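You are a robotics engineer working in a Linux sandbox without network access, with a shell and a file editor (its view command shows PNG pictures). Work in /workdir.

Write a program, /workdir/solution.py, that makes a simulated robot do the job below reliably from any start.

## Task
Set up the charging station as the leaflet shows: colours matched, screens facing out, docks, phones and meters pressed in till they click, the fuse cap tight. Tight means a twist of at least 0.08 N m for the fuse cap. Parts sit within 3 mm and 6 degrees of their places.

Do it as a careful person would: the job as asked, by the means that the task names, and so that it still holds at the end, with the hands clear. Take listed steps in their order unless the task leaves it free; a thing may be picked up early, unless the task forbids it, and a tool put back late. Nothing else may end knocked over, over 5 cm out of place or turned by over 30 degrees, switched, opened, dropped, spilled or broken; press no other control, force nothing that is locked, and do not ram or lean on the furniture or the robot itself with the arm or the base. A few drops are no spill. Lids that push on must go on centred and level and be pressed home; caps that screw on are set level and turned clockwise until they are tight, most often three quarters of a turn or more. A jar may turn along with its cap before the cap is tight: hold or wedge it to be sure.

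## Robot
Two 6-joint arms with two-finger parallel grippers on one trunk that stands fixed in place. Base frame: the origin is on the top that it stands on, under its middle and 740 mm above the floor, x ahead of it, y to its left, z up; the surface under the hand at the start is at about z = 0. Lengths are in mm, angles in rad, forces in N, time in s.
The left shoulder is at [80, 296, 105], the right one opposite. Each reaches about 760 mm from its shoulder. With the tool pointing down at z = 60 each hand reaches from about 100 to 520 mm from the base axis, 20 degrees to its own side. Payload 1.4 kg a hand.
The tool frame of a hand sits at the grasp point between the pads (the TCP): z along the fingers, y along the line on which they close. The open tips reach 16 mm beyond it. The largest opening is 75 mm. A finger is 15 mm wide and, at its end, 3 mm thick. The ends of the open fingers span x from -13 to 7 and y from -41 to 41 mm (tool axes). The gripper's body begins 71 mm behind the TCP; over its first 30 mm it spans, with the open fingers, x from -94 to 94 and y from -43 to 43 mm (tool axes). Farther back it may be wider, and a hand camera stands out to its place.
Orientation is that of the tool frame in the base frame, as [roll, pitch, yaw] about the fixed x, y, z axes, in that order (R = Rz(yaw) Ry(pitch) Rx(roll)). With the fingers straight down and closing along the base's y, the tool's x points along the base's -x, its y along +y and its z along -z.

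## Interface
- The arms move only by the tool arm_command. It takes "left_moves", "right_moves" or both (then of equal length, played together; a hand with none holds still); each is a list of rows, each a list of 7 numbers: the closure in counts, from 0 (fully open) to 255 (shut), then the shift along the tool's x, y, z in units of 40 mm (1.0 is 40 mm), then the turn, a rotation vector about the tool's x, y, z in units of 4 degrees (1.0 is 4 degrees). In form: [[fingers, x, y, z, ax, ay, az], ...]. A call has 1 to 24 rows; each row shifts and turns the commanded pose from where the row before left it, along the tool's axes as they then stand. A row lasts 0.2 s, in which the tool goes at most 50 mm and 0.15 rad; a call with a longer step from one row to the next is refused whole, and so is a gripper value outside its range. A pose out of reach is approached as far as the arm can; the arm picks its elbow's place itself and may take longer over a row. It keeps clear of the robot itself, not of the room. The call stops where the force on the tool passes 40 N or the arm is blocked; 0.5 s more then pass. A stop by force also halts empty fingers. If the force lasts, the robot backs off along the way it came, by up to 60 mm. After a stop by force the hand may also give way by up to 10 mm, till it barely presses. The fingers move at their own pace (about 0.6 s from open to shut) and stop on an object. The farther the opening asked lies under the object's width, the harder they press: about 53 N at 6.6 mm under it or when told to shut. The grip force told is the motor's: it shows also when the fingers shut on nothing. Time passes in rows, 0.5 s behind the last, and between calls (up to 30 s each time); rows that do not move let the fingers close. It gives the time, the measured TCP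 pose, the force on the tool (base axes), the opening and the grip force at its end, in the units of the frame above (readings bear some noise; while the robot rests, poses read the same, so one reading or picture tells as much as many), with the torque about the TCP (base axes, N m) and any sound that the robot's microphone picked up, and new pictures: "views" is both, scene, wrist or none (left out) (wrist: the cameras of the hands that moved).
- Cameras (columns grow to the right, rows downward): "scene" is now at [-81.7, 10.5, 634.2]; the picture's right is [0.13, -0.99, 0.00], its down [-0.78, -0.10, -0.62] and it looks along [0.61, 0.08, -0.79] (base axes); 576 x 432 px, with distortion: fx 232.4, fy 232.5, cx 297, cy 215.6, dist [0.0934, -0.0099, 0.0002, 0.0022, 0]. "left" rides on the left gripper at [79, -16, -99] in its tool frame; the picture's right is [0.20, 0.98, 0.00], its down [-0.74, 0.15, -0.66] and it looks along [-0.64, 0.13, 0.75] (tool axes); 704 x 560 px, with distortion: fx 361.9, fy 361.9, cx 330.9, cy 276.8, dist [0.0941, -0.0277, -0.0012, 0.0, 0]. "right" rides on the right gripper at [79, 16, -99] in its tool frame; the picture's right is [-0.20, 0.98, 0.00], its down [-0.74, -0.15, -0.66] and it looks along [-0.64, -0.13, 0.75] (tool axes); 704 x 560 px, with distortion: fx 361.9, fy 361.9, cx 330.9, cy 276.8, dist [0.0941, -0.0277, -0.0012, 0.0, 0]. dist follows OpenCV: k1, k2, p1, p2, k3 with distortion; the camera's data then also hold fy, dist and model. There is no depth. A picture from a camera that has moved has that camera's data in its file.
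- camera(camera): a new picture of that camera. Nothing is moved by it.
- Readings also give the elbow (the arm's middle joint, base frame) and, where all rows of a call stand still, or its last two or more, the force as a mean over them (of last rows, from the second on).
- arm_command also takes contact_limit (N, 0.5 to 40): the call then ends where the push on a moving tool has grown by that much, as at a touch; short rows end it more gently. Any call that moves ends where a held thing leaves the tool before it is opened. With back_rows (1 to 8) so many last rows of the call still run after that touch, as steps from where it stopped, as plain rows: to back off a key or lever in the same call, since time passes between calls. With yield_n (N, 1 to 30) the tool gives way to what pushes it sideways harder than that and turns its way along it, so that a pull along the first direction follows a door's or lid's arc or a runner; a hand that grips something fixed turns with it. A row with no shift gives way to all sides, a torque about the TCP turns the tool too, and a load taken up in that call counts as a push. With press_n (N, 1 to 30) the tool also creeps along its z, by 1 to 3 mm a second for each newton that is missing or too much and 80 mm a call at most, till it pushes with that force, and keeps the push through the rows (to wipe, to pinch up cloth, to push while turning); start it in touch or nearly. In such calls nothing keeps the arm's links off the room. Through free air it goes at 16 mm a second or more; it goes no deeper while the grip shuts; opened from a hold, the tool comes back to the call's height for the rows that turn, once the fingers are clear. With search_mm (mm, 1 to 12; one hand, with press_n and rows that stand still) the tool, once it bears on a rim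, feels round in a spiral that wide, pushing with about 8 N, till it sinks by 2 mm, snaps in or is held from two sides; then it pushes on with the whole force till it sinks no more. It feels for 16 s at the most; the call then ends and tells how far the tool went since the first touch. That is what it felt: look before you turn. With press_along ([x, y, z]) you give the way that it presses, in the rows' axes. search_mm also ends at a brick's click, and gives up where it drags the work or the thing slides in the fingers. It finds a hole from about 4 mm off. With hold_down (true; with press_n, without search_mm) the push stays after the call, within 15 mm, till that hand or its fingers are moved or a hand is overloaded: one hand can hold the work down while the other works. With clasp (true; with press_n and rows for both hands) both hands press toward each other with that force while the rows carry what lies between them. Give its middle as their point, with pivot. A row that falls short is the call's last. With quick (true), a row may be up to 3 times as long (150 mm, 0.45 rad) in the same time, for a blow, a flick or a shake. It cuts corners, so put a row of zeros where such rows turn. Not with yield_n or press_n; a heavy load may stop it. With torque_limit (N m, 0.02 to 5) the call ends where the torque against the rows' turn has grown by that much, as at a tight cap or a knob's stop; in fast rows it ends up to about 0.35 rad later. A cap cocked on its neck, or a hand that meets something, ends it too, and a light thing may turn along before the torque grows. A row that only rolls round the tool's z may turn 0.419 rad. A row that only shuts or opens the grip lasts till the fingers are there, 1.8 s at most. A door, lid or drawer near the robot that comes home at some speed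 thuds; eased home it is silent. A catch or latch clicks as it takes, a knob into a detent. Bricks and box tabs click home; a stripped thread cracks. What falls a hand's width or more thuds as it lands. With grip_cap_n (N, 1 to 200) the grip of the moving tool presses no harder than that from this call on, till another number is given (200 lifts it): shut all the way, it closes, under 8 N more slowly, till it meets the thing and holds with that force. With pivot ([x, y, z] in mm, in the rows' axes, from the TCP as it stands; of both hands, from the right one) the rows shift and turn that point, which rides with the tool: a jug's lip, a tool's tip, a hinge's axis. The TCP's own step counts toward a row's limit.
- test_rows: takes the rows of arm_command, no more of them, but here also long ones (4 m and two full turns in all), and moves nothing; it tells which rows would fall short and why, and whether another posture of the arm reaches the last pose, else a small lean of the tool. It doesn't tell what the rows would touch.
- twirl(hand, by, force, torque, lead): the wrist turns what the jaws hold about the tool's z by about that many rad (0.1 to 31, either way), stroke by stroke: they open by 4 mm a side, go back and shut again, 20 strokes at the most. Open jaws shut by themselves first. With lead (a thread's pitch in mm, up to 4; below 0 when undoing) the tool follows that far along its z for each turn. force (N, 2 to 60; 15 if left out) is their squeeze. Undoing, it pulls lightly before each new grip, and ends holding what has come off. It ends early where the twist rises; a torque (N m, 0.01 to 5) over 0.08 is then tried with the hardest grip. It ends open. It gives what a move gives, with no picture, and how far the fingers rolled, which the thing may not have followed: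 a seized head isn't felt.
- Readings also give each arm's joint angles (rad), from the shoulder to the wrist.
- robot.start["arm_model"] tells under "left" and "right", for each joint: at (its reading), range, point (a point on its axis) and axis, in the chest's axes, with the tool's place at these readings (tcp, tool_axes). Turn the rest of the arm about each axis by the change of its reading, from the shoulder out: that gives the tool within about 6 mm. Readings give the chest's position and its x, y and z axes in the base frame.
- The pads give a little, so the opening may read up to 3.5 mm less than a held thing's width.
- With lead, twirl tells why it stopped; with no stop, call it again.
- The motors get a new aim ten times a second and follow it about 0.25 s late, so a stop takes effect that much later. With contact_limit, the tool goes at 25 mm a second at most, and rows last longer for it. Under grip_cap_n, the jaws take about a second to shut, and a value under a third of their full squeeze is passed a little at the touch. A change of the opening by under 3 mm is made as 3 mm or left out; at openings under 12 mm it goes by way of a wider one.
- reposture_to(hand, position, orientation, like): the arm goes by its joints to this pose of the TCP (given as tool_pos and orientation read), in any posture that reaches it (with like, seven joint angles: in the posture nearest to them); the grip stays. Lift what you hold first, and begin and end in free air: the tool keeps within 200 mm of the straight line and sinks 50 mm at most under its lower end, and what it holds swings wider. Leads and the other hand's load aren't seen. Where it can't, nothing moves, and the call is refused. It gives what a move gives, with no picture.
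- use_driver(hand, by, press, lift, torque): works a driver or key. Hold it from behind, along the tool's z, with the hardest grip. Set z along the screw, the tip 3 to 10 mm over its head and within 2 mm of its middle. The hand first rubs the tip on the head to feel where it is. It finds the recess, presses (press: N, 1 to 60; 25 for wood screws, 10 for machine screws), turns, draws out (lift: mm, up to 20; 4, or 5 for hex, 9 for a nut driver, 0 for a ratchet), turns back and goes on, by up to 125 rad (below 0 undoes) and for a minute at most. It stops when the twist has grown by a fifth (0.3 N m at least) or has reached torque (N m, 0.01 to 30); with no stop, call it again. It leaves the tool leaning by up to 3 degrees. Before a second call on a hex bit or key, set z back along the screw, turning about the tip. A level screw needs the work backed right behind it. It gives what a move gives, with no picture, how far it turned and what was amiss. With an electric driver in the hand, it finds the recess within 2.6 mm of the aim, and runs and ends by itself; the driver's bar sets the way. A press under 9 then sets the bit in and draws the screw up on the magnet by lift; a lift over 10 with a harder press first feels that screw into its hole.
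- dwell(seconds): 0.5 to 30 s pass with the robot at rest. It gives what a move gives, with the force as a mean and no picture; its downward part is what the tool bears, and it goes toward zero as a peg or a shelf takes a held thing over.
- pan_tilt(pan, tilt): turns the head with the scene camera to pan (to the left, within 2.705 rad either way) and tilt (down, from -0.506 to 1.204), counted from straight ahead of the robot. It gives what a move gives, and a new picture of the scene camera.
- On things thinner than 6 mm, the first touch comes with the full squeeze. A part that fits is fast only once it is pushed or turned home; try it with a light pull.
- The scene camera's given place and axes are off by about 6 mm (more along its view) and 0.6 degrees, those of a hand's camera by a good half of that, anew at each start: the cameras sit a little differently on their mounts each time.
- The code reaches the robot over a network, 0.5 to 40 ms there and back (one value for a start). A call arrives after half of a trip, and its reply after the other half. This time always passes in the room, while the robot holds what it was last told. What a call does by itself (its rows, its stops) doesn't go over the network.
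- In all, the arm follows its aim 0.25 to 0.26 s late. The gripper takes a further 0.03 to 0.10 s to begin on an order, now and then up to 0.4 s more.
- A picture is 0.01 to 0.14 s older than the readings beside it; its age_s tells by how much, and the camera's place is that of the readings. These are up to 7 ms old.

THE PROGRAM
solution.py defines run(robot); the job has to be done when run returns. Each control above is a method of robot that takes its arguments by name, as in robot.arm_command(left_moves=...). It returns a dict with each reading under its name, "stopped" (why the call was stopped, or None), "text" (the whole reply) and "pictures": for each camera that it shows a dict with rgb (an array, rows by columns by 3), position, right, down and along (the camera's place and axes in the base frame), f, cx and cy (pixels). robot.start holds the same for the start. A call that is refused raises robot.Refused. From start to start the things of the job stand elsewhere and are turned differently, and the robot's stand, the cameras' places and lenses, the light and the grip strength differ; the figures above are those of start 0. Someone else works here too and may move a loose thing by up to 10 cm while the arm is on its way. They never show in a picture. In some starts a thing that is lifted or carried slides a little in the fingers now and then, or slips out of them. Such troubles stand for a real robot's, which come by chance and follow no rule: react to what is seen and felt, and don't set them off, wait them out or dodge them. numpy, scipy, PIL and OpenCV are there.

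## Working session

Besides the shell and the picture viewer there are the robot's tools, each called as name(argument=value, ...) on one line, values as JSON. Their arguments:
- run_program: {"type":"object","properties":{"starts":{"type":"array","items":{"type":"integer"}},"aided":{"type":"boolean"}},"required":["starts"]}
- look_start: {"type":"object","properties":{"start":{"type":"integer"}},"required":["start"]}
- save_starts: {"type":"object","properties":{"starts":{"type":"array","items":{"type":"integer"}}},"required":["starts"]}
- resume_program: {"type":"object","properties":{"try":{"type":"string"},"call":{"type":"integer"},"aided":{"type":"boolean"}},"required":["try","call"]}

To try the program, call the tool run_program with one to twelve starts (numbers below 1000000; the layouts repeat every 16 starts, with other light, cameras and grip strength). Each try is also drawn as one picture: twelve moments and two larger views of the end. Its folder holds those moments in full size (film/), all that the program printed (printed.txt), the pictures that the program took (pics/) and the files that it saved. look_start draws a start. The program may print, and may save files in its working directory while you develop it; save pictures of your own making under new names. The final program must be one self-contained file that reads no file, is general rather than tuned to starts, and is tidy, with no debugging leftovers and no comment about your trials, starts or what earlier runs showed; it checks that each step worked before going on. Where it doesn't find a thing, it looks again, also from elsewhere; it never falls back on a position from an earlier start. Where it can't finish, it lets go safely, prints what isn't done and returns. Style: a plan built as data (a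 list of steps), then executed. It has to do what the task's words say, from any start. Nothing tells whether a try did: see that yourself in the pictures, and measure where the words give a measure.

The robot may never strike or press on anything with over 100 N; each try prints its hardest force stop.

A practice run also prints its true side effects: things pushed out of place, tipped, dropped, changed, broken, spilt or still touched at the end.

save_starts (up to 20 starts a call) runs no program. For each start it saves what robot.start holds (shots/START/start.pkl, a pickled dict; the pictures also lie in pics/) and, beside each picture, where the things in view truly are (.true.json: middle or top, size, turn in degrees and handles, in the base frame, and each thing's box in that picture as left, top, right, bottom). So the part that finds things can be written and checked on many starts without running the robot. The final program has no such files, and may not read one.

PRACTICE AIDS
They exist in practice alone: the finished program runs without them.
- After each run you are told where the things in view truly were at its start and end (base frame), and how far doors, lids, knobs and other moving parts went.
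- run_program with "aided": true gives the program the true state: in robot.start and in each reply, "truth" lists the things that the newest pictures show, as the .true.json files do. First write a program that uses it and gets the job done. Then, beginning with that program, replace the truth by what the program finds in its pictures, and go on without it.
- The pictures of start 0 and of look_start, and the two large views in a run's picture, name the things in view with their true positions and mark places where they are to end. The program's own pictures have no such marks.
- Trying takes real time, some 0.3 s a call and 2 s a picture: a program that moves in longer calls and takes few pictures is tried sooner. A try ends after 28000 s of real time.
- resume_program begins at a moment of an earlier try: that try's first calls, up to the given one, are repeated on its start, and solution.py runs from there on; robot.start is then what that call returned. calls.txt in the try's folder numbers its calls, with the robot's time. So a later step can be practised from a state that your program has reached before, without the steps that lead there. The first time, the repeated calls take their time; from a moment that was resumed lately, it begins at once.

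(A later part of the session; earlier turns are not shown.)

run_program(starts=[33,34,35,36,37,42,44,45,46,47], aided=true)

```text
start 33: the program ran to its end; ended at 7576 s after 3999 calls; force stops 0; side effects: none; picture: runs/027_start33/film.png
truly, at the start (base frame, mm): back rest middle [374.0, -277.0, 51.0], turned -103.0 degrees; back rest middle [417.0, -286.0, 51.0], turned -103.0 degrees; back rest middle [460.0, -296.0, 51.0], turned -103.0 degrees; back rest middle [503.0, -306.0, 51.0], turned -103.0 degrees; red dock middle [316.0, 146.0, 15.0], turned -64.0 degrees; red phone middle [418.0, 257.0, 70.0], turned -93.0 degrees; plug-in meter middle [290.0, -149.0, 41.0], turned -86.0 degrees; yellow dock middle [382.0, 362.0, 15.0], turned -93.0 degrees; yellow phone middle [522.0, 252.0, 70.0], turned -93.0 degrees; plug-in meter middle [293.0, -197.0, 41.0], turned -86.0 degrees; green dock middle [128.0, 36.0, 13.0], turned -55.0 degrees; green phone middle [366.0, 260.0, 70.0], turned -93.0 degrees; plug-in meter middle [296.0, -245.0, 41.0], turned -86.0 degrees; blue dock middle [210.0, 80.0, 15.0], turned -118.0 degrees; blue phone middle [470.0, 255.0, 70.0], turned -93.0 degrees; plug-in meter middle [299.0, -293.0, 41.0], turned -86.0 degrees
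truly, at the end (base frame, mm): back rest middle [460.0, 110.0, 59.0], turned -90.0 degrees; back rest middle [519.0, -214.0, 56.0], turned 0.0 degrees; back rest middle [519.0, -163.0, 56.0], turned 0.0 degrees; back rest middle [342.0, -131.0, 26.0], turned -135.0 degrees; red dock middle [440.0, 110.0, 41.0], turned -90.0 degrees; red phone middle [450.0, 110.0, 110.0], turned -90.0 degrees; plug-in meter middle [384.0, 110.0, 57.0], turned -89.0 degrees; yellow dock middle [440.0, 32.0, 41.0], turned -90.0 degrees; yellow phone middle [450.0, 32.0, 110.0], turned -90.0 degrees; plug-in meter middle [384.0, 32.0, 57.0], turned -89.0 degrees; green dock middle [440.0, -46.0, 41.0], turned -90.0 degrees; green phone middle [450.0, -46.0, 110.0], turned -90.0 degrees; plug-in meter middle [384.0, -46.0, 57.0], turned -89.0 degrees; blue dock middle [440.0, -124.0, 41.0], turned -91.0 degrees; blue phone middle [450.0, -124.0, 110.0], turned -90.0 degrees; plug-in meter middle [384.0, -124.0, 57.0], turned -89.0 degrees
the fuse cap did not go into its seat; trying another way
the fuse cap: the fuse cap slipped out of the hand
LOST fuse cap [ 431. -339.   42.] #123
the fuse cap: the fuse cap was not found
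the fuse cap: no fuse cap got into its seat
tightening the fuse cap: the fuse cap is not on the holder
the red bay's back rest: the back rest was not where it had been
the yellow bay's back rest: the back rest was not where it had been
the yellow bay's back rest: the back rest slipped out of the hand
LOST back rest [456.  32.  53.] #570
the green bay's back rest: the back rest was not found
the blue bay's back rest: no back rest got into its seat
the yellow bay's back rest: the back rest was not found
the green bay's back rest: no back rest got into its seat
the yellow bay's back rest: no grip was found for the back rest
the green bay's back rest: no grip was found for the back rest
the blue bay's back rest: no grip was found for the back rest
the blue dock did not go into its seat; trying another way
the blue dock: no blue dock got into its seat
not done: the fuse cap, tightening the fuse cap, the yellow bay's back rest, the green bay's back rest, the blue bay's back rest
clock 7576 calls 3999 cpu 1464

start 34: the program ran to its end; ended at 1153 s after 665 calls; force stops 0; side effects: none; picture: runs/027_start34/film.png
truly, at the start (base frame, mm): back rest middle [341.0, -222.0, 51.0], turned -105.0 degrees; back rest middle [384.0, -233.0, 51.0], turned -105.0 degrees; back rest middle [426.0, -244.0, 51.0], turned -105.0 degrees; back rest middle [469.0, -255.0, 51.0], turned -105.0 degrees; red dock middle [275.0, -136.0, 15.0], turned -139.0 degrees; red phone middle [432.0, 392.0, 70.0], turned -78.0 degrees; plug-in meter middle [167.0, -33.0, 41.0], turned -77.0 degrees; yellow dock middle [317.0, 302.0, 15.0], turned -75.0 degrees; yellow phone middle [533.0, 414.0, 70.0], turned -78.0 degrees; plug-in meter middle [178.0, -80.0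, 41.0], turned -77.0 degrees; green dock middle [159.0, 158.0, 15.0], turned -7.0 degrees; green phone middle [381.0, 381.0, 70.0], turned -78.0 degrees; plug-in meter middle [189.0, -126.0, 41.0], turned -77.0 degrees; blue dock middle [99.0, 143.0, 13.0], turned 158.0 degrees; blue phone middle [482.0, 403.0, 70.0], turned -78.0 degrees; plug-in meter middle [200.0, -173.0, 41.0], turned -77.0 degrees
truly, at the end (base frame, mm): back rest middle [410.0, -24.0, 59.0], turned -91.0 degrees; red dock middle [390.0, 210.0, 41.0], turned -89.0 degrees; red phone middle [400.0, 210.0, 110.0], turned -89.0 degrees; plug-in meter middle [334.0, -24.0, 57.0], turned -89.0 degrees; yellow dock middle [390.0, 132.0, 41.0], turned -90.0 degrees; yellow phone middle [400.0, 132.0, 110.0], turned -90.0 degrees; plug-in meter middle [334.0, 54.0, 57.0], turned -90.0 degrees; green dock middle [390.0, 54.0, 41.0], turned -90.0 degrees; green phone middle [400.0, 54.0, 110.0], turned -90.0 degrees; plug-in meter middle [334.0, 210.0, 57.0], turned -90.0 degrees; blue dock middle [390.0, -24.0, 41.0], turned -90.0 degrees; blue phone middle [400.0, -24.0, 110.0], turned -90.0 degrees; plug-in meter middle [334.0, 132.0, 57.0], turned -89.0 degrees; fuse cap middle [390.0, -88.0, 50.0], turned 47.0 degrees; meter holder middle [191.0, -127.0, 11.0], turned -77.0 degrees; back rest holder middle [405.0, -239.0, 14.0], turned -104.0 degrees
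the green dock: the green dock was not where it had been
done
clock 1153 calls 665 cpu 132

start 35: the program ran to its end; ended at 5659 s after 2471 calls; force stops 0; side effects: none; picture: runs/027_start35/film.png
truly, at the start (base frame, mm): back rest middle [375.0, -260.0, 51.0], turned -91.0 degrees; back rest middle [419.0, -261.0, 51.0], turned -91.0 degrees; back rest middle [463.0, -262.0, 51.0], turned -91.0 degrees; back rest middle [507.0, -262.0, 51.0], turned -91.0 degrees; red dock middle [200.0, 158.0, 14.0], turned -149.0 degrees; red phone middle [322.0, 382.0, 70.0], turned -73.0 degrees; plug-in meter middle [282.0, 2.0, 41.0], turned -81.0 degrees; yellow dock middle [212.0, 5.0, 15.0], turned 89.0 degrees; yellow phone middle [422.0, 414.0, 70.0], turned -73.0 degrees; plug-in meter middle [290.0, -45.0, 41.0], turned -81.0 degrees; green dock middle [511.0, 110.0, 15.0], turned 2.0 degrees; green phone middle [273.0, 367.0, 70.0], turned -73.0 degrees; plug-in meter middle [298.0, -93.0, 41.0], turned -81.0 degrees; blue dock middle [296.0, 140.0, 15.0], turned 0.0 degrees; blue phone middle [372.0, 398.0, 70.0], turned -73.0 degrees; plug-in meter middle [306.0, -140.0, 41.0], turned -81.0 degrees
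truly, at the end (base frame, mm): back rest middle [460.0, 132.0, 59.0], turned -90.0 degrees; back rest middle [461.0, -24.0, 59.0], turned -90.0 degrees; red dock middle [440.0, 210.0, 41.0], turned -90.0 degrees; red phone middle [450.0, 210.0, 110.0], turned -90.0 degrees; plug-in meter middle [257.0, -20.0, 20.0], turned -64.0 degrees; yellow dock middle [208.0, 2.0, 14.0], turned 92.0 degrees; yellow phone middle [422.0, 414.0, 70.0], turned -73.0 degrees; plug-in meter middle [240.0, -58.0, 8.0], turned -87.0 degrees; green dock middle [440.0, 54.0, 41.0], turned -90.0 degrees; green phone middle [450.0, 54.0, 110.0], turned -89.0 degrees; plug-in meter middle [235.0, -108.0, 8.0], turned -96.0 degrees; blue dock middle [202.0, 90.0, 14.0], turned -52.0 degrees; blue phone middle [372.0, 398.0, 70.0], turned -73.0 degrees; plug-in meter middle [239.0, -149.0, 8.0], turned -88.0 degrees; fuse cap middle [440.0, -88.0, 50.0], turned 132.0 degrees; phone holder middle [347.0, 390.0, 17.0], turned -73.0 degrees
the fuse cap did not go into its seat; trying another way
fetching the green dock: the green dock was not where it had been
the yellow dock: the yellow dock was not found
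the yellow dock: no yellow dock got into its seat
the blue dock: the blue dock has moved
the blue dock: no blue dock got into its seat
the yellow dock: the fingers missed the yellow dock
the yellow dock: the yellow dock was not where it had been
the blue phone: the blue dock is not in its place
the yellow phone: the yellow dock is not in its place
the red bay's meter: the meter was not found
the yellow bay's meter: the meter was not found
the yellow bay's meter: no meter got into its seat
the green bay's meter: no meter got into its seat
the blue bay's meter: no meter got into its seat
not done: the yellow dock, the blue dock, the blue phone, the yellow phone, the red bay's meter, the yellow bay's meter, the green bay's meter, the blue bay's meter
clock 5659 calls 2471 cpu 1706

start 36: the program ran to its end; ended at 1056 s after 591 calls; force stops 0; side effects: none; picture: runs/027_start36/film.png
truly, at the start (base frame, mm): back rest middle [422.0, -168.0, 51.0], turned -119.0 degrees; back rest middle [461.0, -189.0, 51.0], turned -119.0 degrees; back rest middle [499.0, -211.0, 51.0], turned -119.0 degrees; back rest middle [538.0, -232.0, 51.0], turned -119.0 degrees; red dock middle [248.0, 97.0, 15.0], turned 163.0 degrees; red phone middle [382.0, 363.0, 70.0], turned -83.0 degrees; plug-in meter middle [277.0, -7.0, 41.0], turned -88.0 degrees; yellow dock middle [618.0, 392.0, 13.0], turned -37.0 degrees; yellow phone middle [485.0, 377.0, 70.0], turned -83.0 degrees; plug-in meter middle [278.0, -55.0, 41.0], turned -88.0 degrees; green phone middle [331.0, 357.0, 70.0], turned -83.0 degrees; plug-in meter middle [280.0, -103.0, 41.0], turned -88.0 degrees; blue dock middle [346.0, -21.0, 15.0], turned 77.0 degrees; blue phone middle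 [434.0, 370.0, 70.0], turned -83.0 degrees; plug-in meter middle [282.0, -151.0, 41.0], turned -88.0 degrees; fuse cap middle [157.0, -201.0, 10.0], turned 108.0 degrees
truly, at the end (base frame, mm): back rest middle [460.0, 182.0, 59.0], turned -90.0 degrees; back rest middle [460.0, 260.0, 59.0], turned -90.0 degrees; back rest middle [460.0, 104.0, 59.0], turned -90.0 degrees; back rest middle [460.0, 26.0, 59.0], turned -90.0 degrees; red dock middle [440.0, 260.0, 41.0], turned -90.0 degrees; red phone middle [382.0, 362.0, 70.0], turned -82.0 degrees; plug-in meter middle [384.0, 260.0, 57.0], turned -91.0 degrees; yellow dock middle [440.0, 182.0, 41.0], turned -89.0 degrees; yellow phone middle [450.0, 182.0, 110.0], turned -89.0 degrees; plug-in meter middle [384.0, 182.0, 57.0], turned -90.0 degrees; green dock middle [440.0, 104.0, 41.0], turned -90.0 degrees; green phone middle [450.0, 104.0, 110.0], turned -90.0 degrees; plug-in meter middle [384.0, 104.0, 57.0], turned -91.0 degrees; blue dock middle [440.0, 26.0, 41.0], turned -90.0 degrees; blue phone middle [450.0, 26.0, 110.0], turned -90.0 degrees; plug-in meter middle [384.0, 26.0, 57.0], turned -90.0 degrees
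the green dock: the green dock slipped out of the hand
LOST green dock [204. 264.  43.] #318
the red phone: the red phone slipped out of the hand
LOST red phone [409. 354.  47.] #450
the red phone: the red phone was not found
the red phone: no red phone got into its seat
not done: the red phone
clock 1056 calls 591 cpu 101

start 37: the program ran to its end; ended at 961 s after 556 calls; force stops 0; side effects: none; picture: runs/027_start37/film.png
truly, at the start (base frame, mm): back rest middle [419.0, -289.0, 51.0], turned -88.0 degrees; back rest middle [463.0, -288.0, 51.0], turned -88.0 degrees; back rest middle [507.0, -286.0, 51.0], turned -88.0 degrees; back rest middle [551.0, -285.0, 51.0], turned -88.0 degrees; red dock middle [157.0, 0.0, 13.0], turned 86.0 degrees; red phone middle [431.0, 301.0, 70.0], turned -92.0 degrees; plug-in meter middle [319.0, -106.0, 41.0], turned -112.0 degrees; yellow dock middle [121.0, 197.0, 13.0], turned 54.0 degrees; yellow phone middle [535.0, 299.0, 70.0], turned -92.0 degrees; plug-in meter middle [301.0, -150.0, 41.0], turned -112.0 degrees; green dock middle [312.0, 180.0, 15.0], turned -134.0 degrees; green phone middle [379.0, 303.0, 70.0], turned -92.0 degrees; plug-in meter middle [282.0, -195.0, 41.0], turned -112.0 degrees; blue dock middle [243.0, 160.0, 15.0], turned -82.0 degrees; blue phone middle [483.0, 300.0, 70.0], turned -92.0 degrees; plug-in meter middle [264.0, -239.0, 41.0], turned -112.0 degrees
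truly, at the end (base frame, mm): back rest middle [459.0, 160.0, 59.0], turned -90.0 degrees; back rest middle [459.0, 82.0, 59.0], turned -90.0 degrees; back rest middle [460.0, 4.0, 59.0], turned -90.0 degrees; back rest middle [460.0, -74.0, 59.0], turned -90.0 degrees; red dock middle [440.0, 160.0, 41.0], turned -90.0 degrees; red phone middle [450.0, 160.0, 110.0], turned -90.0 degrees; plug-in meter middle [384.0, 160.0, 57.0], turned -90.0 degrees; yellow dock middle [440.0, 82.0, 41.0], turned -90.0 degrees; yellow phone middle [450.0, 82.0, 110.0], turned -90.0 degrees; plug-in meter middle [384.0, 82.0, 57.0], turned -90.0 degrees; green dock middle [440.0, 4.0, 41.0], turned -90.0 degrees; green phone middle [450.0, 4.0, 110.0], turned -90.0 degrees; plug-in meter middle [384.0, -74.0, 57.0], turned -90.0 degrees; blue dock middle [440.0, -74.0, 41.0], turned -90.0 degrees; blue phone middle [450.0, -74.0, 110.0], turned -90.0 degrees; plug-in meter middle [384.0, 4.0, 57.0], turned -90.0 degrees
the red dock: the red dock has moved
done
clock 961 calls 556 cpu 98

start 42: the program ran to its end; ended at 1548 s after 865 calls; force stops 0; side effects: none; picture: runs/027_start42/film.png
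truly, at the start (base frame, mm): back rest middle [459.0, -368.0, 51.0], turned -58.0 degrees; back rest middle [496.0, -345.0, 51.0], turned -58.0 degrees; back rest middle [534.0, -321.0, 51.0], turned -58.0 degrees; back rest middle [571.0, -298.0, 51.0], turned -58.0 degrees; fuse middle [341.0, -269.0, 24.0], turned -63.0 degrees; red dock middle [264.0, 41.0, 15.0], turned -91.0 degrees; red phone middle [332.0, 294.0, 70.0], turned -98.0 degrees; plug-in meter middle [255.0, -98.0, 41.0], turned -63.0 degrees; yellow dock middle [324.0, 40.0, 15.0], turned -9.0 degrees; yellow phone middle [436.0, 280.0, 70.0], turned -98.0 degrees; plug-in meter middle [276.0, -141.0, 41.0], turned -63.0 degrees; green dock middle [216.0, -357.0, 15.0], turned -101.0 degrees; green phone middle [276.0, 302.0, 70.0], turned -98.0 degrees; plug-in meter middle [298.0, -184.0, 41.0], turned -63.0 degrees; blue dock middle [281.0, 175.0, 15.0], turned -120.0 degrees; blue phone middle [384.0, 287.0, 70.0], turned -98.0 degrees
truly, at the end (base frame, mm): back rest middle [461.0, 32.0, 59.0], turned -90.0 degrees; back rest middle [460.0, -46.0, 59.0], turned -90.0 degrees; back rest middle [458.0, -124.0, 59.0], turned -90.0 degrees; red dock middle [440.0, 110.0, 41.0], turned -90.0 degrees; red phone middle [450.0, 110.0, 110.0], turned -90.0 degrees; plug-in meter middle [384.0, 110.0, 57.0], turned -89.0 degrees; yellow dock middle [440.0, 32.0, 41.0], turned -90.0 degrees; yellow phone middle [450.0, 32.0, 110.0], turned -90.0 degrees; plug-in meter middle [384.0, -124.0, 57.0], turned -90.0 degrees; green dock middle [440.0, -46.0, 41.0], turned -90.0 degrees; green phone middle [450.0, -46.0, 110.0], turned -90.0 degrees; plug-in meter middle [384.0, -46.0, 57.0],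 turned -90.0 degrees; blue dock middle [440.0, -124.0, 41.0], turned -89.0 degrees; blue phone middle [158.0, -205.0, 5.0], turned 173.0 degrees; plug-in meter middle [384.0, 32.0, 57.0], turned -90.0 degrees; fuse cap middle [440.0, -188.0, 50.0], turned -33.0 degrees
the green phone: the fingers missed the green phone
the green phone: no grip was found for the green phone
the blue phone did not go into its seat; trying another way
the way to the seat of the blue phone is blocked; trying another way
the blue phone: the blue phone was not found
the blue phone: no blue phone got into its seat
the yellow phone: the yellow phone was not where it had been
not done: the blue phone
clock 1548 calls 865 cpu 195

start 44: the program ran to its end; ended at 1075 s after 607 calls; force stops 0; side effects: none; picture: runs/027_start44/film.png
truly, at the start (base frame, mm): back rest middle [409.0, -231.0, 51.0], turned -102.0 degrees; back rest middle [452.0, -239.0, 51.0], turned -102.0 degrees; back rest middle [495.0, -248.0, 51.0], turned -102.0 degrees; back rest middle [538.0, -257.0, 51.0], turned -102.0 degrees; red dock middle [509.0, -72.0, 15.0], turned -76.0 degrees; red phone middle [367.0, 367.0, 70.0], turned -83.0 degrees; plug-in meter middle [255.0, 23.0, 41.0], turned -84.0 degrees; yellow dock middle [243.0, 264.0, 15.0], turned 126.0 degrees; yellow phone middle [470.0, 380.0, 70.0], turned -83.0 degrees; plug-in meter middle [261.0, -25.0, 41.0], turned -84.0 degrees; green dock middle [113.0, -2.0, 13.0], turned 135.0 degrees; green phone middle [315.0, 360.0, 70.0], turned -83.0 degrees; plug-in meter middle [266.0, -72.0, 41.0], turned -84.0 degrees; blue dock middle [199.0, 177.0, 14.0], turned 50.0 degrees; blue phone middle [418.0, 373.0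, 70.0], turned -83.0 degrees; plug-in meter middle [271.0, -120.0, 41.0], turned -84.0 degrees
truly, at the end (base frame, mm): back rest middle [460.0, 210.0, 59.0], turned -90.0 degrees; back rest middle [460.0, 132.0, 59.0], turned -90.0 degrees; back rest middle [461.0, 54.0, 59.0], turned -90.0 degrees; back rest middle [460.0, -24.0, 59.0], turned -90.0 degrees; red dock middle [440.0, 210.0, 41.0], turned -90.0 degrees; red phone middle [450.0, 210.0, 110.0], turned -90.0 degrees; plug-in meter middle [384.0, 210.0, 57.0], turned -90.0 degrees; yellow dock middle [440.0, 132.0, 41.0], turned -89.0 degrees; yellow phone middle [450.0, 132.0, 110.0], turned -90.0 degrees; plug-in meter middle [384.0, 132.0, 57.0], turned -89.0 degrees; green dock middle [440.0, 54.0, 41.0], turned -91.0 degrees; green phone middle [450.0, 54.0, 110.0], turned -90.0 degrees; plug-in meter middle [384.0, 54.0, 57.0], turned -90.0 degrees; blue dock middle [440.0, -24.0, 41.0], turned -90.0 degrees; blue phone middle [450.0, -24.0, 110.0], turned -90.0 degrees; plug-in meter middle [384.0, -24.0, 57.0], turned -90.0 degrees
done
clock 1075 calls 607 cpu 110

start 45: the program ran to its end; ended at 1009 s after 573 calls; force stops 0; side effects: none; picture: runs/027_start45/film.png
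truly, at the start (base frame, mm): back rest middle [364.0, -305.0, 51.0], turned -127.0 degrees; back rest middle [399.0, -331.0, 51.0], turned -127.0 degrees; back rest middle [434.0, -358.0, 51.0], turned -127.0 degrees; back rest middle [469.0, -384.0, 51.0], turned -127.0 degrees; red dock middle [299.0, 123.0, 15.0], turned 163.0 degrees; red phone middle [464.0, 253.0, 70.0], turned -83.0 degrees; plug-in meter middle [281.0, -100.0, 41.0], turned -97.0 degrees; yellow dock middle [366.0, 370.0, 15.0], turned 7.0 degrees; yellow phone middle [567.0, 265.0, 70.0], turned -83.0 degrees; plug-in meter middle [275.0, -148.0, 41.0], turned -97.0 degrees; green dock middle [171.0, -85.0, 13.0], turned 26.0 degrees; green phone middle [407.0, 247.0, 70.0], turned -84.0 degrees; plug-in meter middle [270.0, -196.0, 41.0], turned -97.0 degrees; blue dock middle [264.0, -41.0, 15.0], turned 29.0 degrees; blue phone middle [515.0, 259.0, 70.0], turned -83.0 degrees; plug-in meter middle [264.0, -243.0, 41.0], turned -97.0 degrees
truly, at the end (base frame, mm): back rest middle [460.0, 32.0, 59.0], turned -90.0 degrees; back rest middle [459.0, -46.0, 59.0], turned -90.0 degrees; back rest middle [460.0, 110.0, 59.0], turned -90.0 degrees; back rest middle [461.0, -124.0, 59.0], turned -90.0 degrees; red dock middle [440.0, 110.0, 41.0], turned -90.0 degrees; red phone middle [450.0, 110.0, 110.0], turned -90.0 degrees; plug-in meter middle [384.0, 110.0, 57.0], turned -90.0 degrees; yellow dock middle [440.0, 32.0, 41.0], turned -90.0 degrees; yellow phone middle [450.0, 32.0, 110.0], turned -90.0 degrees; plug-in meter middle [384.0, 32.0, 57.0], turned -90.0 degrees; green dock middle [440.0, -46.0, 41.0], turned -89.0 degrees; green phone middle [450.0, -46.0, 110.0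], turned -89.0 degrees; plug-in meter middle [384.0, -46.0, 57.0], turned -90.0 degrees; blue dock middle [440.0, -124.0, 41.0], turned -89.0 degrees; blue phone middle [450.0, -124.0, 110.0], turned -91.0 degrees; plug-in meter middle [384.0, -124.0, 57.0], turned -90.0 degrees
done
clock 1009 calls 573 cpu 94

start 46: the program ran to its end; ended at 1132 s after 613 calls; force stops 0; side effects: none; picture: runs/027_start46/film.png
truly, at the start (base frame, mm): back rest middle [436.0, -155.0, 51.0], turned -64.0 degrees; back rest middle [476.0, -136.0, 51.0], turned -64.0 degrees; back rest middle [515.0, -116.0, 51.0], turned -64.0 degrees; back rest middle [555.0, -97.0, 51.0], turned -64.0 degrees; red dock middle [308.0, 533.0, 15.0], turned -25.0 degrees; red phone middle [459.0, 454.0, 70.0], turned -84.0 degrees; plug-in meter middle [264.0, 104.0, 41.0], turned -78.0 degrees; yellow dock middle [154.0, 453.0, 13.0], turned 73.0 degrees; yellow phone middle [562.0, 465.0, 70.0], turned -84.0 degrees; plug-in meter middle [274.0, 57.0, 41.0], turned -78.0 degrees; green dock middle [191.0, 24.0, 13.0], turned -52.0 degrees; green phone middle [407.0, 449.0, 70.0], turned -84.0 degrees; plug-in meter middle [284.0, 10.0, 41.0], turned -78.0 degrees; blue dock middle [256.0, 260.0, 15.0], turned -56.0 degrees; blue phone middle [510.0, 460.0, 70.0], turned -84.0 degrees; plug-in meter middle [293.0, -37.0, 41.0], turned -78.0 degrees
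truly, at the end (base frame, mm): back rest middle [460.0, 310.0, 59.0], turned -90.0 degrees; back rest middle [460.0, 232.0, 59.0], turned -90.0 degrees; back rest middle [460.0, 154.0, 59.0], turned -90.0 degrees; back rest middle [460.0, 76.0, 59.0], turned -90.0 degrees; red dock middle [440.0, 310.0, 41.0], turned -90.0 degrees; red phone middle [450.0, 310.0, 110.0], turned -89.0 degrees; plug-in meter middle [384.0, 310.0, 57.0], turned -89.0 degrees; yellow dock middle [440.0, 232.0, 41.0], turned -90.0 degrees; yellow phone middle [450.0, 232.0, 110.0], turned -90.0 degrees; plug-in meter middle [384.0, 232.0, 57.0], turned -89.0 degrees; green dock middle [440.0, 154.0, 41.0], turned -90.0 degrees; green phone middle [450.0, 154.0, 110.0], turned -90.0 degrees; plug-in meter middle [384.0, 154.0, 57.0], turned -89.0 degrees; blue dock middle [440.0, 76.0, 41.0], turned -90.0 degrees; blue phone middle [450.0, 76.0, 110.0], turned -90.0 degrees; plug-in meter middle [384.0, 76.0, 57.0], turned -89.0 degrees
the fuse: no grip was found for the fuse
the red dock: the red dock has moved
not done: the fuse
clock 1132 calls 613 cpu 153

start 47: the program ran to its end; ended at 2050 s after 1071 calls; force stops 1, the hardest at 40 N; side effects: none; picture: runs/027_start47/film.png
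truly, at the start (base frame, mm): back rest middle [325.0, -81.0, 51.0], turned -88.0 degrees; back rest middle [369.0, -79.0, 51.0], turned -88.0 degrees; back rest middle [413.0, -78.0, 51.0], turned -88.0 degrees; back rest middle [457.0, -77.0, 51.0], turned -88.0 degrees; red dock middle [231.0, 134.0, 15.0], turned -59.0 degrees; red phone middle [322.0, 431.0, 70.0], turned -89.0 degrees; plug-in meter middle [207.0, 66.0, 41.0], turned -87.0 degrees; yellow dock middle [250.0, 279.0, 15.0], turned 12.0 degrees; yellow phone middle [426.0, 433.0, 70.0], turned -89.0 degrees; plug-in meter middle [209.0, 18.0, 41.0], turned -87.0 degrees; green dock middle [184.0, 297.0, 15.0], turned -28.0 degrees; green phone middle [270.0, 430.0, 70.0], turned -89.0 degrees; plug-in meter middle [212.0, -30.0, 41.0], turned -87.0 degrees; blue dock middle [318.0, 578.0, 14.0], turned 94.0 degrees; blue phone middle [374.0, 432.0, 70.0], turned -89.0 degrees; plug-in meter middle [214.0, -78.0, 41.0], turned -87.0 degrees
truly, at the end (base frame, mm): back rest middle [411.0, 310.0, 59.0], turned -90.0 degrees; back rest middle [410.0, 232.0, 59.0], turned -90.0 degrees; back rest middle [409.0, 154.0, 59.0], turned -90.0 degrees; back rest middle [410.0, 76.0, 59.0], turned -91.0 degrees; fuse middle [390.0, 12.0, 40.0], turned -51.0 degrees; red dock middle [390.0, 310.0, 41.0], turned -90.0 degrees; red phone middle [267.0, 310.0, 26.0], turned -90.0 degrees; plug-in meter middle [334.0, 154.0, 57.0], turned -90.0 degrees; yellow dock middle [390.0, 232.0, 41.0], turned -90.0 degrees; yellow phone middle [400.0, 232.0, 110.0], turned -90.0 degrees; plug-in meter middle [334.0, 76.0, 57.0], turned -90.0 degrees; green dock middle [390.0, 154.0, 41.0], turned -90.0 degrees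; green phone middle [400.0, 154.0, 110.0], turned -90.0 degrees; plug-in meter middle [334.0, 232.0, 57.0], turned -90.0 degrees; blue dock middle [390.0, 76.0, 41.0], turned -90.0 degrees; blue phone middle [400.0, 76.0, 110.0], turned -90.0 degrees
the fuse cap did not go into its seat; trying another way
the way to the seat of the fuse cap is blocked; trying another way
the fuse cap: there is no place for the fuse cap
LOST fuse cap [408.   4.  47.] #126
the fuse cap: the fuse cap was not found
the fuse cap: no fuse cap got into its seat
tightening the fuse cap: the fuse cap is not on the holder
the red phone: the red phone was not found
the red phone: no red phone got into its seat
not done: the fuse cap, tightening the fuse cap, the red phone
clock 2050 calls 1071 cpu 232
```

```bash
cd /workdir && wc -l src/*.py && ls runs | tail -12 && cat lg.sh
```

```text
    12 src/00_head.py
   146 src/10_geometry.py
   266 src/20_fit.py
    68 src/30_models.py
   137 src/35_spot.py
    89 src/40_chain.py
   237 src/45_arm.py
   104 src/50_survey.py
   228 src/55_room.py
   154 src/60_route.py
   235 src/65_bench.py
   178 src/70_worker.py
   237 src/75_job.py
   136 src/80_plan.py
  2227 total
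026_start47
026_start50
027_start33
027_start34
027_start35
027_start36
027_start37
027_start42
027_start44
027_start45
027_start46
027_start47
#!/bin/bash
# lg.sh run from to : log lines of calls from..to
awk -v a=$2 -v b=$3 '{n=substr($2,2)+0} n>=a&&n<=b' runs/$1/log.txt | grep -v -e ' sight' | sed -e 's/ dq .*lag \[[^]]*\]//; s/ sd \[.*//; s/  */ /g; s/^ *[0-9.]* //' | cut -c1-${4:-130}
```

```bash
cd /workdir && cat src/75_job.py
```

```text
# ---------------------------------------------------------------- handling the parts

AIM = {"meter": -1.1, "rest": -0.4}  # where the foot slips in best, from the middle of the mouth
NUDGES = [(0, 0), (0, 0), (-1.5, 0), (1.5, 0), (0, 1.2), (0, -1.2), (-3, 0), (3, 0)]


def pushes(down):
    return np.outer(down, (0, 0, -1, 0))


def wiggle(down, aside, twist):
    """Pushes that bear down while they circle sideways and twist to and fro."""
    a = np.arange(10) * np.pi / 4
    circle = np.c_[aside * np.cos(a), aside * np.sin(a), -down + 0 * a, twist * np.sin(1.5 * a)]
    return np.r_[pushes([down / 2, down]), circle, pushes([down / 2])]


class Handler(Worker):
    """Picks parts up and sets them into seats."""

    def turns(self, part, seat):
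        """The seat in each of the ways that the part may be turned in it."""
        turns = range(0, 360, 15) if part.kind in ROUND else (0, 180) if part.kind == "rest" else (0,)
        return [seat.turned(np.radians(turn)) for turn in turns]

    def on_bench(self, part, R, yaws):
        """Seats on the freest spots of the bench, for a part that is turned by R and then by each of the yaws."""
        grid = np.mgrid[-260:-50:25, -400:410:30, 0:1].reshape(3, -1).T + (*self.station.T[:2, 3], BENCH_TOP)
        grid = grid[(grid[:, 0] > 130) & (abs(grid[:, 1]) < 480)]
        T = np.array([pose(spot) for spot in grid])
        space = self.room(self.arms[0]).distance(T, np.array([[0, 0, 40, 0.0]]), [part], 200, floor=False)
        space -= 12 * (abs(grid[:, 0] - self.station.T[0, 3] - MAT_EDGE) < 22)
        spots = grid[space >= min(48, np.sort(space)[-16])]
        spots = spots[::len(spots) // 60 + 1]
        return [Seat(None, resting(part, R, spot, yaw)) for spot in spots for yaw in np.radians(yaws)]

    def stages(self, part, hops):
        """Seats where a part can be set down for a change of grip."""
        if part.kind in self.slots:
            seats = self.slots[part.kind] + [self.seats[part.kind, bay].loosely() for bay in BAYS if part.kind in HOLES]
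            return [turned for seat in seats if not self.occupant(seat) for turned in self.turns(part, seat)]
        yaws = (-40, 0, 40, 90, -90, 135, -135, 180)
        return self.on_bench(part, face_of(part.T), yaws if hops > 2 or has_fallen(part) else yaws[:3])

    def refuges(self, arm, face):
        """Seats for the held part as it is held, those within easy reach first: its kind's own, then the bare bench."""
        part = arm.held
        for seats in (self.stages(part, 1) if part.kind in self.slots else [], self.on_bench(part, face, range(0, 360, 45))):
            margins = [arm.solve(self.holding(arm, seat, 0))[1][0] for seat in seats]
            yield from [seats[k] for k in np.argsort(margins)[::-1][:8] if margins[k] > 0.03]

    def tasks(self, part, seat):
        """Sets of grips, each with the seats that it is to bring the part into. A fallen part is first tipped up."""
        if not has_fallen(part):
            return [([grip for arm in self.arms for grip in grips_for(part, arm)], self.turns(part, seat))]
        face = face_of(part.T)
        return [([grip for arm in self.arms for grip in tumbling_grips(part, arm, face[2], ahead)],
                 self.on_bench(part, face @ rot(np.cross(ahead, face[2]), np.radians(TUMBLE)), range(0, 360, 30)))
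                for ahead in ((X, -X, Y, -Y) if face[2, 2] < -0.5 else (Z,))]

    def route(self, parts, seat, fewest=1):
        """Which of the parts is best brought into the seat, and by which legs (grip, seat)."""
        rooms, best = {arm: self.room(arm) for arm in self.arms}, (np.inf, [], None)
        routers = [Router(part, *task, rooms, self.setbacks) for part in parts for task in self.tasks(part, seat)]
        for hops in range(fewest, 4):
            for router in routers if best[0] > REGRIP * hops else []:
                stages = self.stages(router.part, hops) if hops > 1 else ()
                best = min(best, (*router.route(stages, hops), router.part), key=lambda way: way[0])
        for part in parts if not best[1] and parts[0].kind == "dock" else []:
            face = face_of(part.T)
            grips = [grip for arm in self.arms for grip in narrow_grips(part, arm, face[2])]
            best = (*Router(part, grips, self.on_bench(part, face, range(0, 360, 60)), rooms, self.setbacks).route((), 1), part)
        if not best[1]:
            raise Trouble(f"no grip was found for the {parts[0].name}")
        return best[2], best[1]

    def close_on(self, part, grip):
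        """Takes the open hand to a part and shuts it."""
        arm = grip.arm
        way = self.room(arm).with_thing(part, part.T).way_out(part.T @ grip.T, grip.opening, least=-1)
        if way is None:
            raise Trouble(f"the way to the {part.name} is blocked")
        self.travel(arm, arm.solve(way[-1])[0][0], grip.opening, look=True)
        planned, view = part.T, self.hand_view(arm)
        if not self.recognise(view, part) and view.hidden(apply(part.T, part.corners), self.others(part)).mean() < 0.7:
            self.find(part)
            raise Trouble(f"the {part.name} was not where it had been")
        if norm(gap(planned, part.T) * np.repeat([1, 60], 3)) > 14:
            raise Trouble(f"the {part.name} has moved")
        arm.follow(arm.line(shifted(part.T @ grip.T, 5 * Z)), 0.3, look=True)
        self.see(self.hand_view(arm), part)
        arm.reach(part.T @ grip.T)
        there = norm(apply(part.T @ grip.T, PINCH) - apply(arm.tool, PINCH)) < 5
        arm.set_fingers(0) if there else arm.settle()
        if not there or abs(arm.opening + 1 - grip.width) > 3:
            arm.set_fingers(grip.opening)
            self.unsure.add(part)
            raise Trouble(f"the fingers missed the {part.name}")

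    def pick(self, part, grip):
        arm, seat = grip.arm, part.seat
        self.close_on(part, grip)
        in_hand = inv(arm.tool) @ part.T
        arm.held, arm.width, part.T, part.seat = part, arm.opening, None, None
        arm.in_hand, arm.hold_doubt, arm.clicked = squared(in_hand, apply(grip.T, PINCH), part.kind in ROUND), None, False
        arm.follow(arm.line(shifted(arm.tool, (seat.depth + 10) * Z)), 0.15, look=True)
        self.hand_view(arm)

    def holding(self, arm, seat, height):
        """The tool's pose that holds the part at a height above its place in a seat."""
        return shifted(seat.T, height * Z) @ inv(arm.in_hand)

    def look_at(self, arm, seat):
        """How the held part lies from its place in a seat."""
        view = self.hand_view(arm)
        if seat.base and seat.base is not self.station and not self.see(view, seat.base):
            for other in self.parts_in(seat.base):
                self.see(view, other)
        return gap(seat.T, arm.tool @ arm.in_hand)

    def place(self, arm, seat):
        part = arm.held
        way = self.room(arm).way_out(self.holding(arm, seat, 0), arm.opening, (part, arm.in_hand), seat.depth + 10, least=-1)
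        if way is None:
            raise Trouble(f"the way to the seat of the {part.name} is blocked")
        self.travel(arm, arm.solve(way[-1])[0][0], look=True)
        self.look_at(arm, seat)
        if seat.depth:
            self.enter(arm, seat)
            self.push_home(arm, seat)
        else:
            arm.reach(self.holding(arm, seat, 6))
            arm.lower(seat.T[:3, 3], 4)
        self.release(arm, seat.loosely() if seat.clicks and not arm.clicked else seat)

    def enter(self, arm, seat):
        """Brings the part's foot into the mouth of its seat, feeling round for it if need be."""
        inside = max(seat.mouth - 2.8, 1.8)
        for nudge in NUDGES:
            arm.settle()
            arm.follow(arm.line(self.holding(arm, seat, seat.depth + 15)), 0.2)
            for _ in range(3):
                arm.follow(arm.line(self.holding(arm, seat, seat.depth + 7)), 0.1, look=True)
                miss = self.look_at(arm, seat)
                if norm(miss[:2]) < 4 and norm(miss[3:]) < 0.03 and miss[2] > seat.depth + 2:
                    break
            rim = apply(seat.T, (nudge[0] + AIM.get(arm.held.kind, 0), nudge[1], seat.mouth))
            arm.steer(rim)
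            arm.lower(rim, 5, look=True)
            for feel in (wiggle(4, 3, 0.12), wiggle(8, 2.5, 0.3), None):
                miss = self.look_at(arm, seat)
                if arm.clicked or norm(miss[:2]) < 4.5 and miss[2] < inside:
                    return
                if feel is None or norm(miss[:2]) > 3.5 or miss[2] > seat.mouth - 0.8 and feel[1, 2] < -4:
                    break
                arm.press(arm.angles, feel, look=True)
        raise Trouble(f"the {arm.held.name} did not go into its seat")

    def push_home(self, arm, seat):
        """Pushes the part down as far as it goes: harder and harder until it clicks, if it is to click."""
        arm.follow(arm.line(self.holding(arm, seat, 0)), 0.1)
        home = arm.solve(self.holding(arm, seat, 0))[0][0]
        if seat.drop:
            return
        for force in range(6, 39, 4) if seat.clicks else (4, 8, 12) if seat.home else (3, 5):
            arm.press(home, pushes([force - 2, force]))
            if arm.clicked or (not seat.clicks and gap(seat.T, arm.tool @ arm.in_hand)[2] < 0.5):
                break
        arm.press(home, pushes(np.linspace(force, 2, 2 + force // 5)[1:]), look=True)
        self.look_at(arm, seat)

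    def release(self, arm, seat):
        """Lets go of the part, draws the hand back and sees whether the part stands as it should."""
        arm.settle()
        part, arm.held = arm.held, None
        opening = min(arm.opening + 12, WIDEST)
        arm.set_fingers(opening)
        self.seat(part, seat)
        way = self.room(arm).way_out(arm.tool, opening, least=-30) or [shifted(arm.tool, 30 * Z)]
        arm.follow(arm.line(way[-1]), 0.25, look=True)
        if face_of(seat.T)[2] @ seat.T[2, :3] < 0.97:
            self.unsure.add(part)
            self.recognise(self.hand_view(arm), part)
        elif not self.see(self.hand_view(arm), part) and part.kind != "cap":
            any(self.recognise(view, part) for view in self.views_of(part, 95, 2))
        if seat.home and not self.sits(part):
            part.seat = seat.loosely()

    def sits(self, part):
        """Whether a part lies well within what is allowed round its seat."""
        miss = gap(shifted(part.seat.T, -part.seat.drop * Z), part.T)
        return part.kind == "cap" or norm(miss[:3]) < 2.2 and norm(miss[3:]) < 0.08

    def set_down(self, arm, goal, origin):
        """Sets the held part into its goal; failing that, back where it was or wherever else there is room."""
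        for seat in itertools.chain([goal, origin], self.refuges(arm, face_of(origin.T))):
            try:
                return self.place(arm, seat)
            except Trouble as trouble:
                if arm.held is None or arm.has_lost():
                    raise
                self.setbacks[arm].append(self.holding(arm, seat, 0))
                print(f"{trouble}; trying another way")
        raise Trouble(f"there is no place for the {arm.held.name}")

    def advance(self, parts, seat, fewest=1):
        """Carries one of the parts one leg of its way into a seat, and tells which."""
        for part in parts:
            if part.T is None or part in self.unsure or self.survey.sway(part, self.station) > 3.5:
                self.find(part)
        part, legs = self.route(parts, seat, fewest)
        (grip, goal), origin = legs[0], part.seat
        self.setbacks[grip.arm].append(part.T @ grip.T)
        self.pick(part, grip)
        self.setbacks[grip.arm].pop()
        self.set_down(grip.arm, goal, origin)
        return part

    def install(self, parts, seat):
        """Brings one of the parts into its home, by way of other places if need be."""
        if seat.base in self.docks.values() and not at_home(seat.base):
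            raise Trouble(f"the {seat.base.name} is not in its place")
        name, parts = parts[0].name, [part for part in parts if not at_home(part) and part not in self.missing]
        for _ in range(8 * bool(parts)):
            parts = [self.advance(parts, seat)]
            if at_home(parts[0]):
                return
        raise Trouble(f"no {name} got into its seat")


def squared(in_hand, point, round_part):
    """A part's pose in the hand once the shut fingers have centred it and turned it flat against them."""
    R = in_hand[:3, :3]
    across = unit(Y - R[:, 2] * R[1, 2]) if round_part else max([*R.T, *-R.T], key=lambda axis: axis[1])
    R = Rotation.from_rotvec(np.cross(across, Y)).as_matrix() @ R
    return pose(apply(in_hand, point) * (1, 0, 1) - R @ point, R)
```

```bash
cd /workdir && cat src/80_plan.py
```

```text
# ---------------------------------------------------------------- the job

Step = collections.namedtuple("Step", "what action arguments needed", defaults=[True])
CAP_OPENING, CAP_SQUEEZE, CAP_TWIST = 40, 30, 0.15


class Job(Handler):
    """The steps of the job."""

    def around_cap(self, tilt, headings, sink=0.0):
        """Tool poses that pinch the cap on its neck."""
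        centre = apply(self.seats["cap"].T, HANDLING["cap"][0][0]) - sink * Z
        return np.array([pose(centre, tool_axes(heading, tilt)) @ pose(-PINCH) for heading in headings])

    def sweep(self):
        """The arm, tilt and headings of the best clockwise stroke round the cap."""
        headings, strokes = np.arange(150, -151, -10), []
        for arm, tilt in itertools.product(self.arms, (8, 16, 24, 32)):
            q, margin = arm.solve(self.around_cap(tilt, headings))
            fine = (margin > 0.08) & (self.room(arm).clearance(q, CAP_OPENING, without=[self.cap, self.fuse]) > 1)
            for first, count in itertools.product(range(len(headings)), range(3, 16)):
                part = slice(first, first + count)
                if first + count <= len(headings) and fine[part].all() and abs(np.diff(q[part], axis=0)).max() < 0.45:
                    cost = tilt / 15 + abs(headings[part].mean()) / 40 + 3 * np.exp(-margin[part].min() / 0.12) - 4 * np.log(count)
                    strokes.append((cost, arm, tilt, headings[part]))
        if not strokes:
            raise Trouble("no hand can turn the cap")
        return min(strokes, key=lambda stroke: stroke[0])[1:]

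    def stroke(self, arm, tilt, headings, pace):
        """Turns the cap from the first of the headings on. Gives how many degrees it went, and whether it held."""
        arm.settle()
        arm.reach(self.around_cap(tilt, headings[:1])[0], 3)
        arm.set_fingers(0, grip_cap_n=CAP_SQUEEZE)
        start, gripped = arm.tool, abs(arm.opening + 1 - HANDLING["cap"][2]) < 3
        held = gripped and arm.follow(arm.solve(self.around_cap(tilt, headings, 3.5))[0], pace, torque_limit=CAP_TWIST)
        turned = np.degrees(-yaw_of(arm.tool @ inv(start)))
        arm.set_fingers(CAP_OPENING, grip_cap_n=200)
        if not gripped:
            raise Trouble("the fingers missed the fuse cap")
        back = [heading for heading in headings if heading > headings[0] - turned][::-1] or headings[:1]
        arm.follow(arm.solve(self.around_cap(tilt, back, -4))[0], look=True)
        self.hand_view(arm)
        return turned, bool(held)

    def tighten(self):
        """Turns the cap clockwise, stroke by stroke, until it holds against two strokes running."""
        if not at_home(self.cap):
            raise Trouble("the fuse cap is not on the holder")
        arm, tilt, headings = self.sweep()
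        start = self.around_cap(tilt, headings[:1], -4)[0]
        way = self.room(arm).way_out(start, CAP_OPENING, least=-1) or [shifted(start, 40 * Z)]
        self.travel(arm, arm.solve(way[-1])[0][0], CAP_OPENING, look=True)
        self.hand_view(arm)
        arm.follow(arm.line(start), 0.3, look=True)
        self.hand_view(arm)
        total, held = 0.0, False
        while total < 6 * 360:
            before, (turned, held) = held, self.stroke(arm, tilt, headings, 0.25 if held else 0.8)
            total += max(turned, 20)
            if before and held and turned < 20:
                return
        raise Trouble("the fuse cap did not get tight")

    def fetch(self, bay):
        """Brings a dock forward if it lies behind the station, where the back rests would bar the way to it."""
        dock = self.docks[bay]
        if dock.T is not None and dock not in self.missing:
            x, y, _ = apply(inv(self.station.T), dock.T[:3, 3])
            if x > 60 and -230 < y < 200:
                self.advance([dock], self.seats["dock", bay], fewest=2)

    def recover(self):
        """Opens a hand that has lost its part. One that has no place for its part first lowers it till it touches."""
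        for arm in self.arms:
            if arm.held:
                part, place, slipped, arm.held = arm.held, arm.tool @ arm.in_hand, arm.has_lost(), None
                if not slipped:
                    height = apply(place, part.corners)[:, 2].min()
                    arm.follow(arm.line(shifted(arm.tool, -height * Z)), 0.1, contact_limit=15)
                arm.set_fingers(min(arm.width + 12, WIDEST))
                self.lost(part, place)

    def lost(self, part, place):
        if part.kind in LOOSE:
            self.suspect(part, np.r_[place[:2, 3], BENCH_TOP])

    def plan(self):
        """The stages in the leaflet's order, each a list of steps that may be taken in any order."""
        def far_first(kind):
            rack = self.racks[kind]
            return sorted(BAYS, key=lambda bay: 0 if rack.T is None else -norm(self.seats[kind, bay].T[:3, 3] - rack.T[:3, 3]))

        front_first = sorted(BAYS, key=lambda bay: self.phones[bay].seat.offset[0, 3])
        return [
            [Step(f"aiming the {arm.side} hand", self.calibrate, (arm,), needed=False) for arm in self.arms],
            [Step("the fuse", self.install, ([self.fuse], self.seats["fuse"]))],
            [Step("the fuse cap", self.install, ([self.cap], self.seats["cap"]))],
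            [Step("tightening the fuse cap", self.tighten, ())],
            [Step(f"fetching the {bay} dock", self.fetch, (bay,), needed=False) for bay in BAYS],
            [Step(f"the {bay} bay's back rest", self.install, (self.rests, self.seats["rest", bay])) for bay in far_first("rest")],
            [Step(f"the {bay} dock", self.install, ([self.docks[bay]], self.seats["dock", bay])) for bay in BAYS],
            [Step(f"the {bay} phone", self.install, ([self.phones[bay]], self.seats["phone", bay])) for bay in front_first],
            [Step(f"the {bay} bay's meter", self.install, (self.meters, self.seats["meter", bay])) for bay in far_first("meter")],
            [Step(f"clearing the {arm.side} hand", self.park, (arm,)) for arm in self.arms],
        ]

    def attempt(self, step):
        """Takes a step, and takes it again where something went wrong. Says whether it was done."""
        for _ in range(3):
            try:
                step.action(*step.arguments)
                return True
            except (Trouble, self.robot.Refused) as trouble:
                print(f"{step.what}: {trouble}")
                self.recover()
                if isinstance(trouble, Missing):
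                    self.missing.add(trouble.part)
        return False

    def work_through(self, steps):
        """Takes the steps of a stage; those that fail get more turns after the others. Gives those that stay undone."""
        for _ in range(3):
            self.missing.clear()
            steps = [step for step in steps if not self.attempt(step) and step.needed]
        return steps


def run(robot):
    job = Job(robot)
    if not job.attempt(Step("surveying the bench", job.survey_bench, ())):
        print("not done: everything")
        return
    undone = [step.what for stage in job.plan() for step in job.work_through(stage)]
    print("not done: " + ", ".join(undone) if undone else "done")
```

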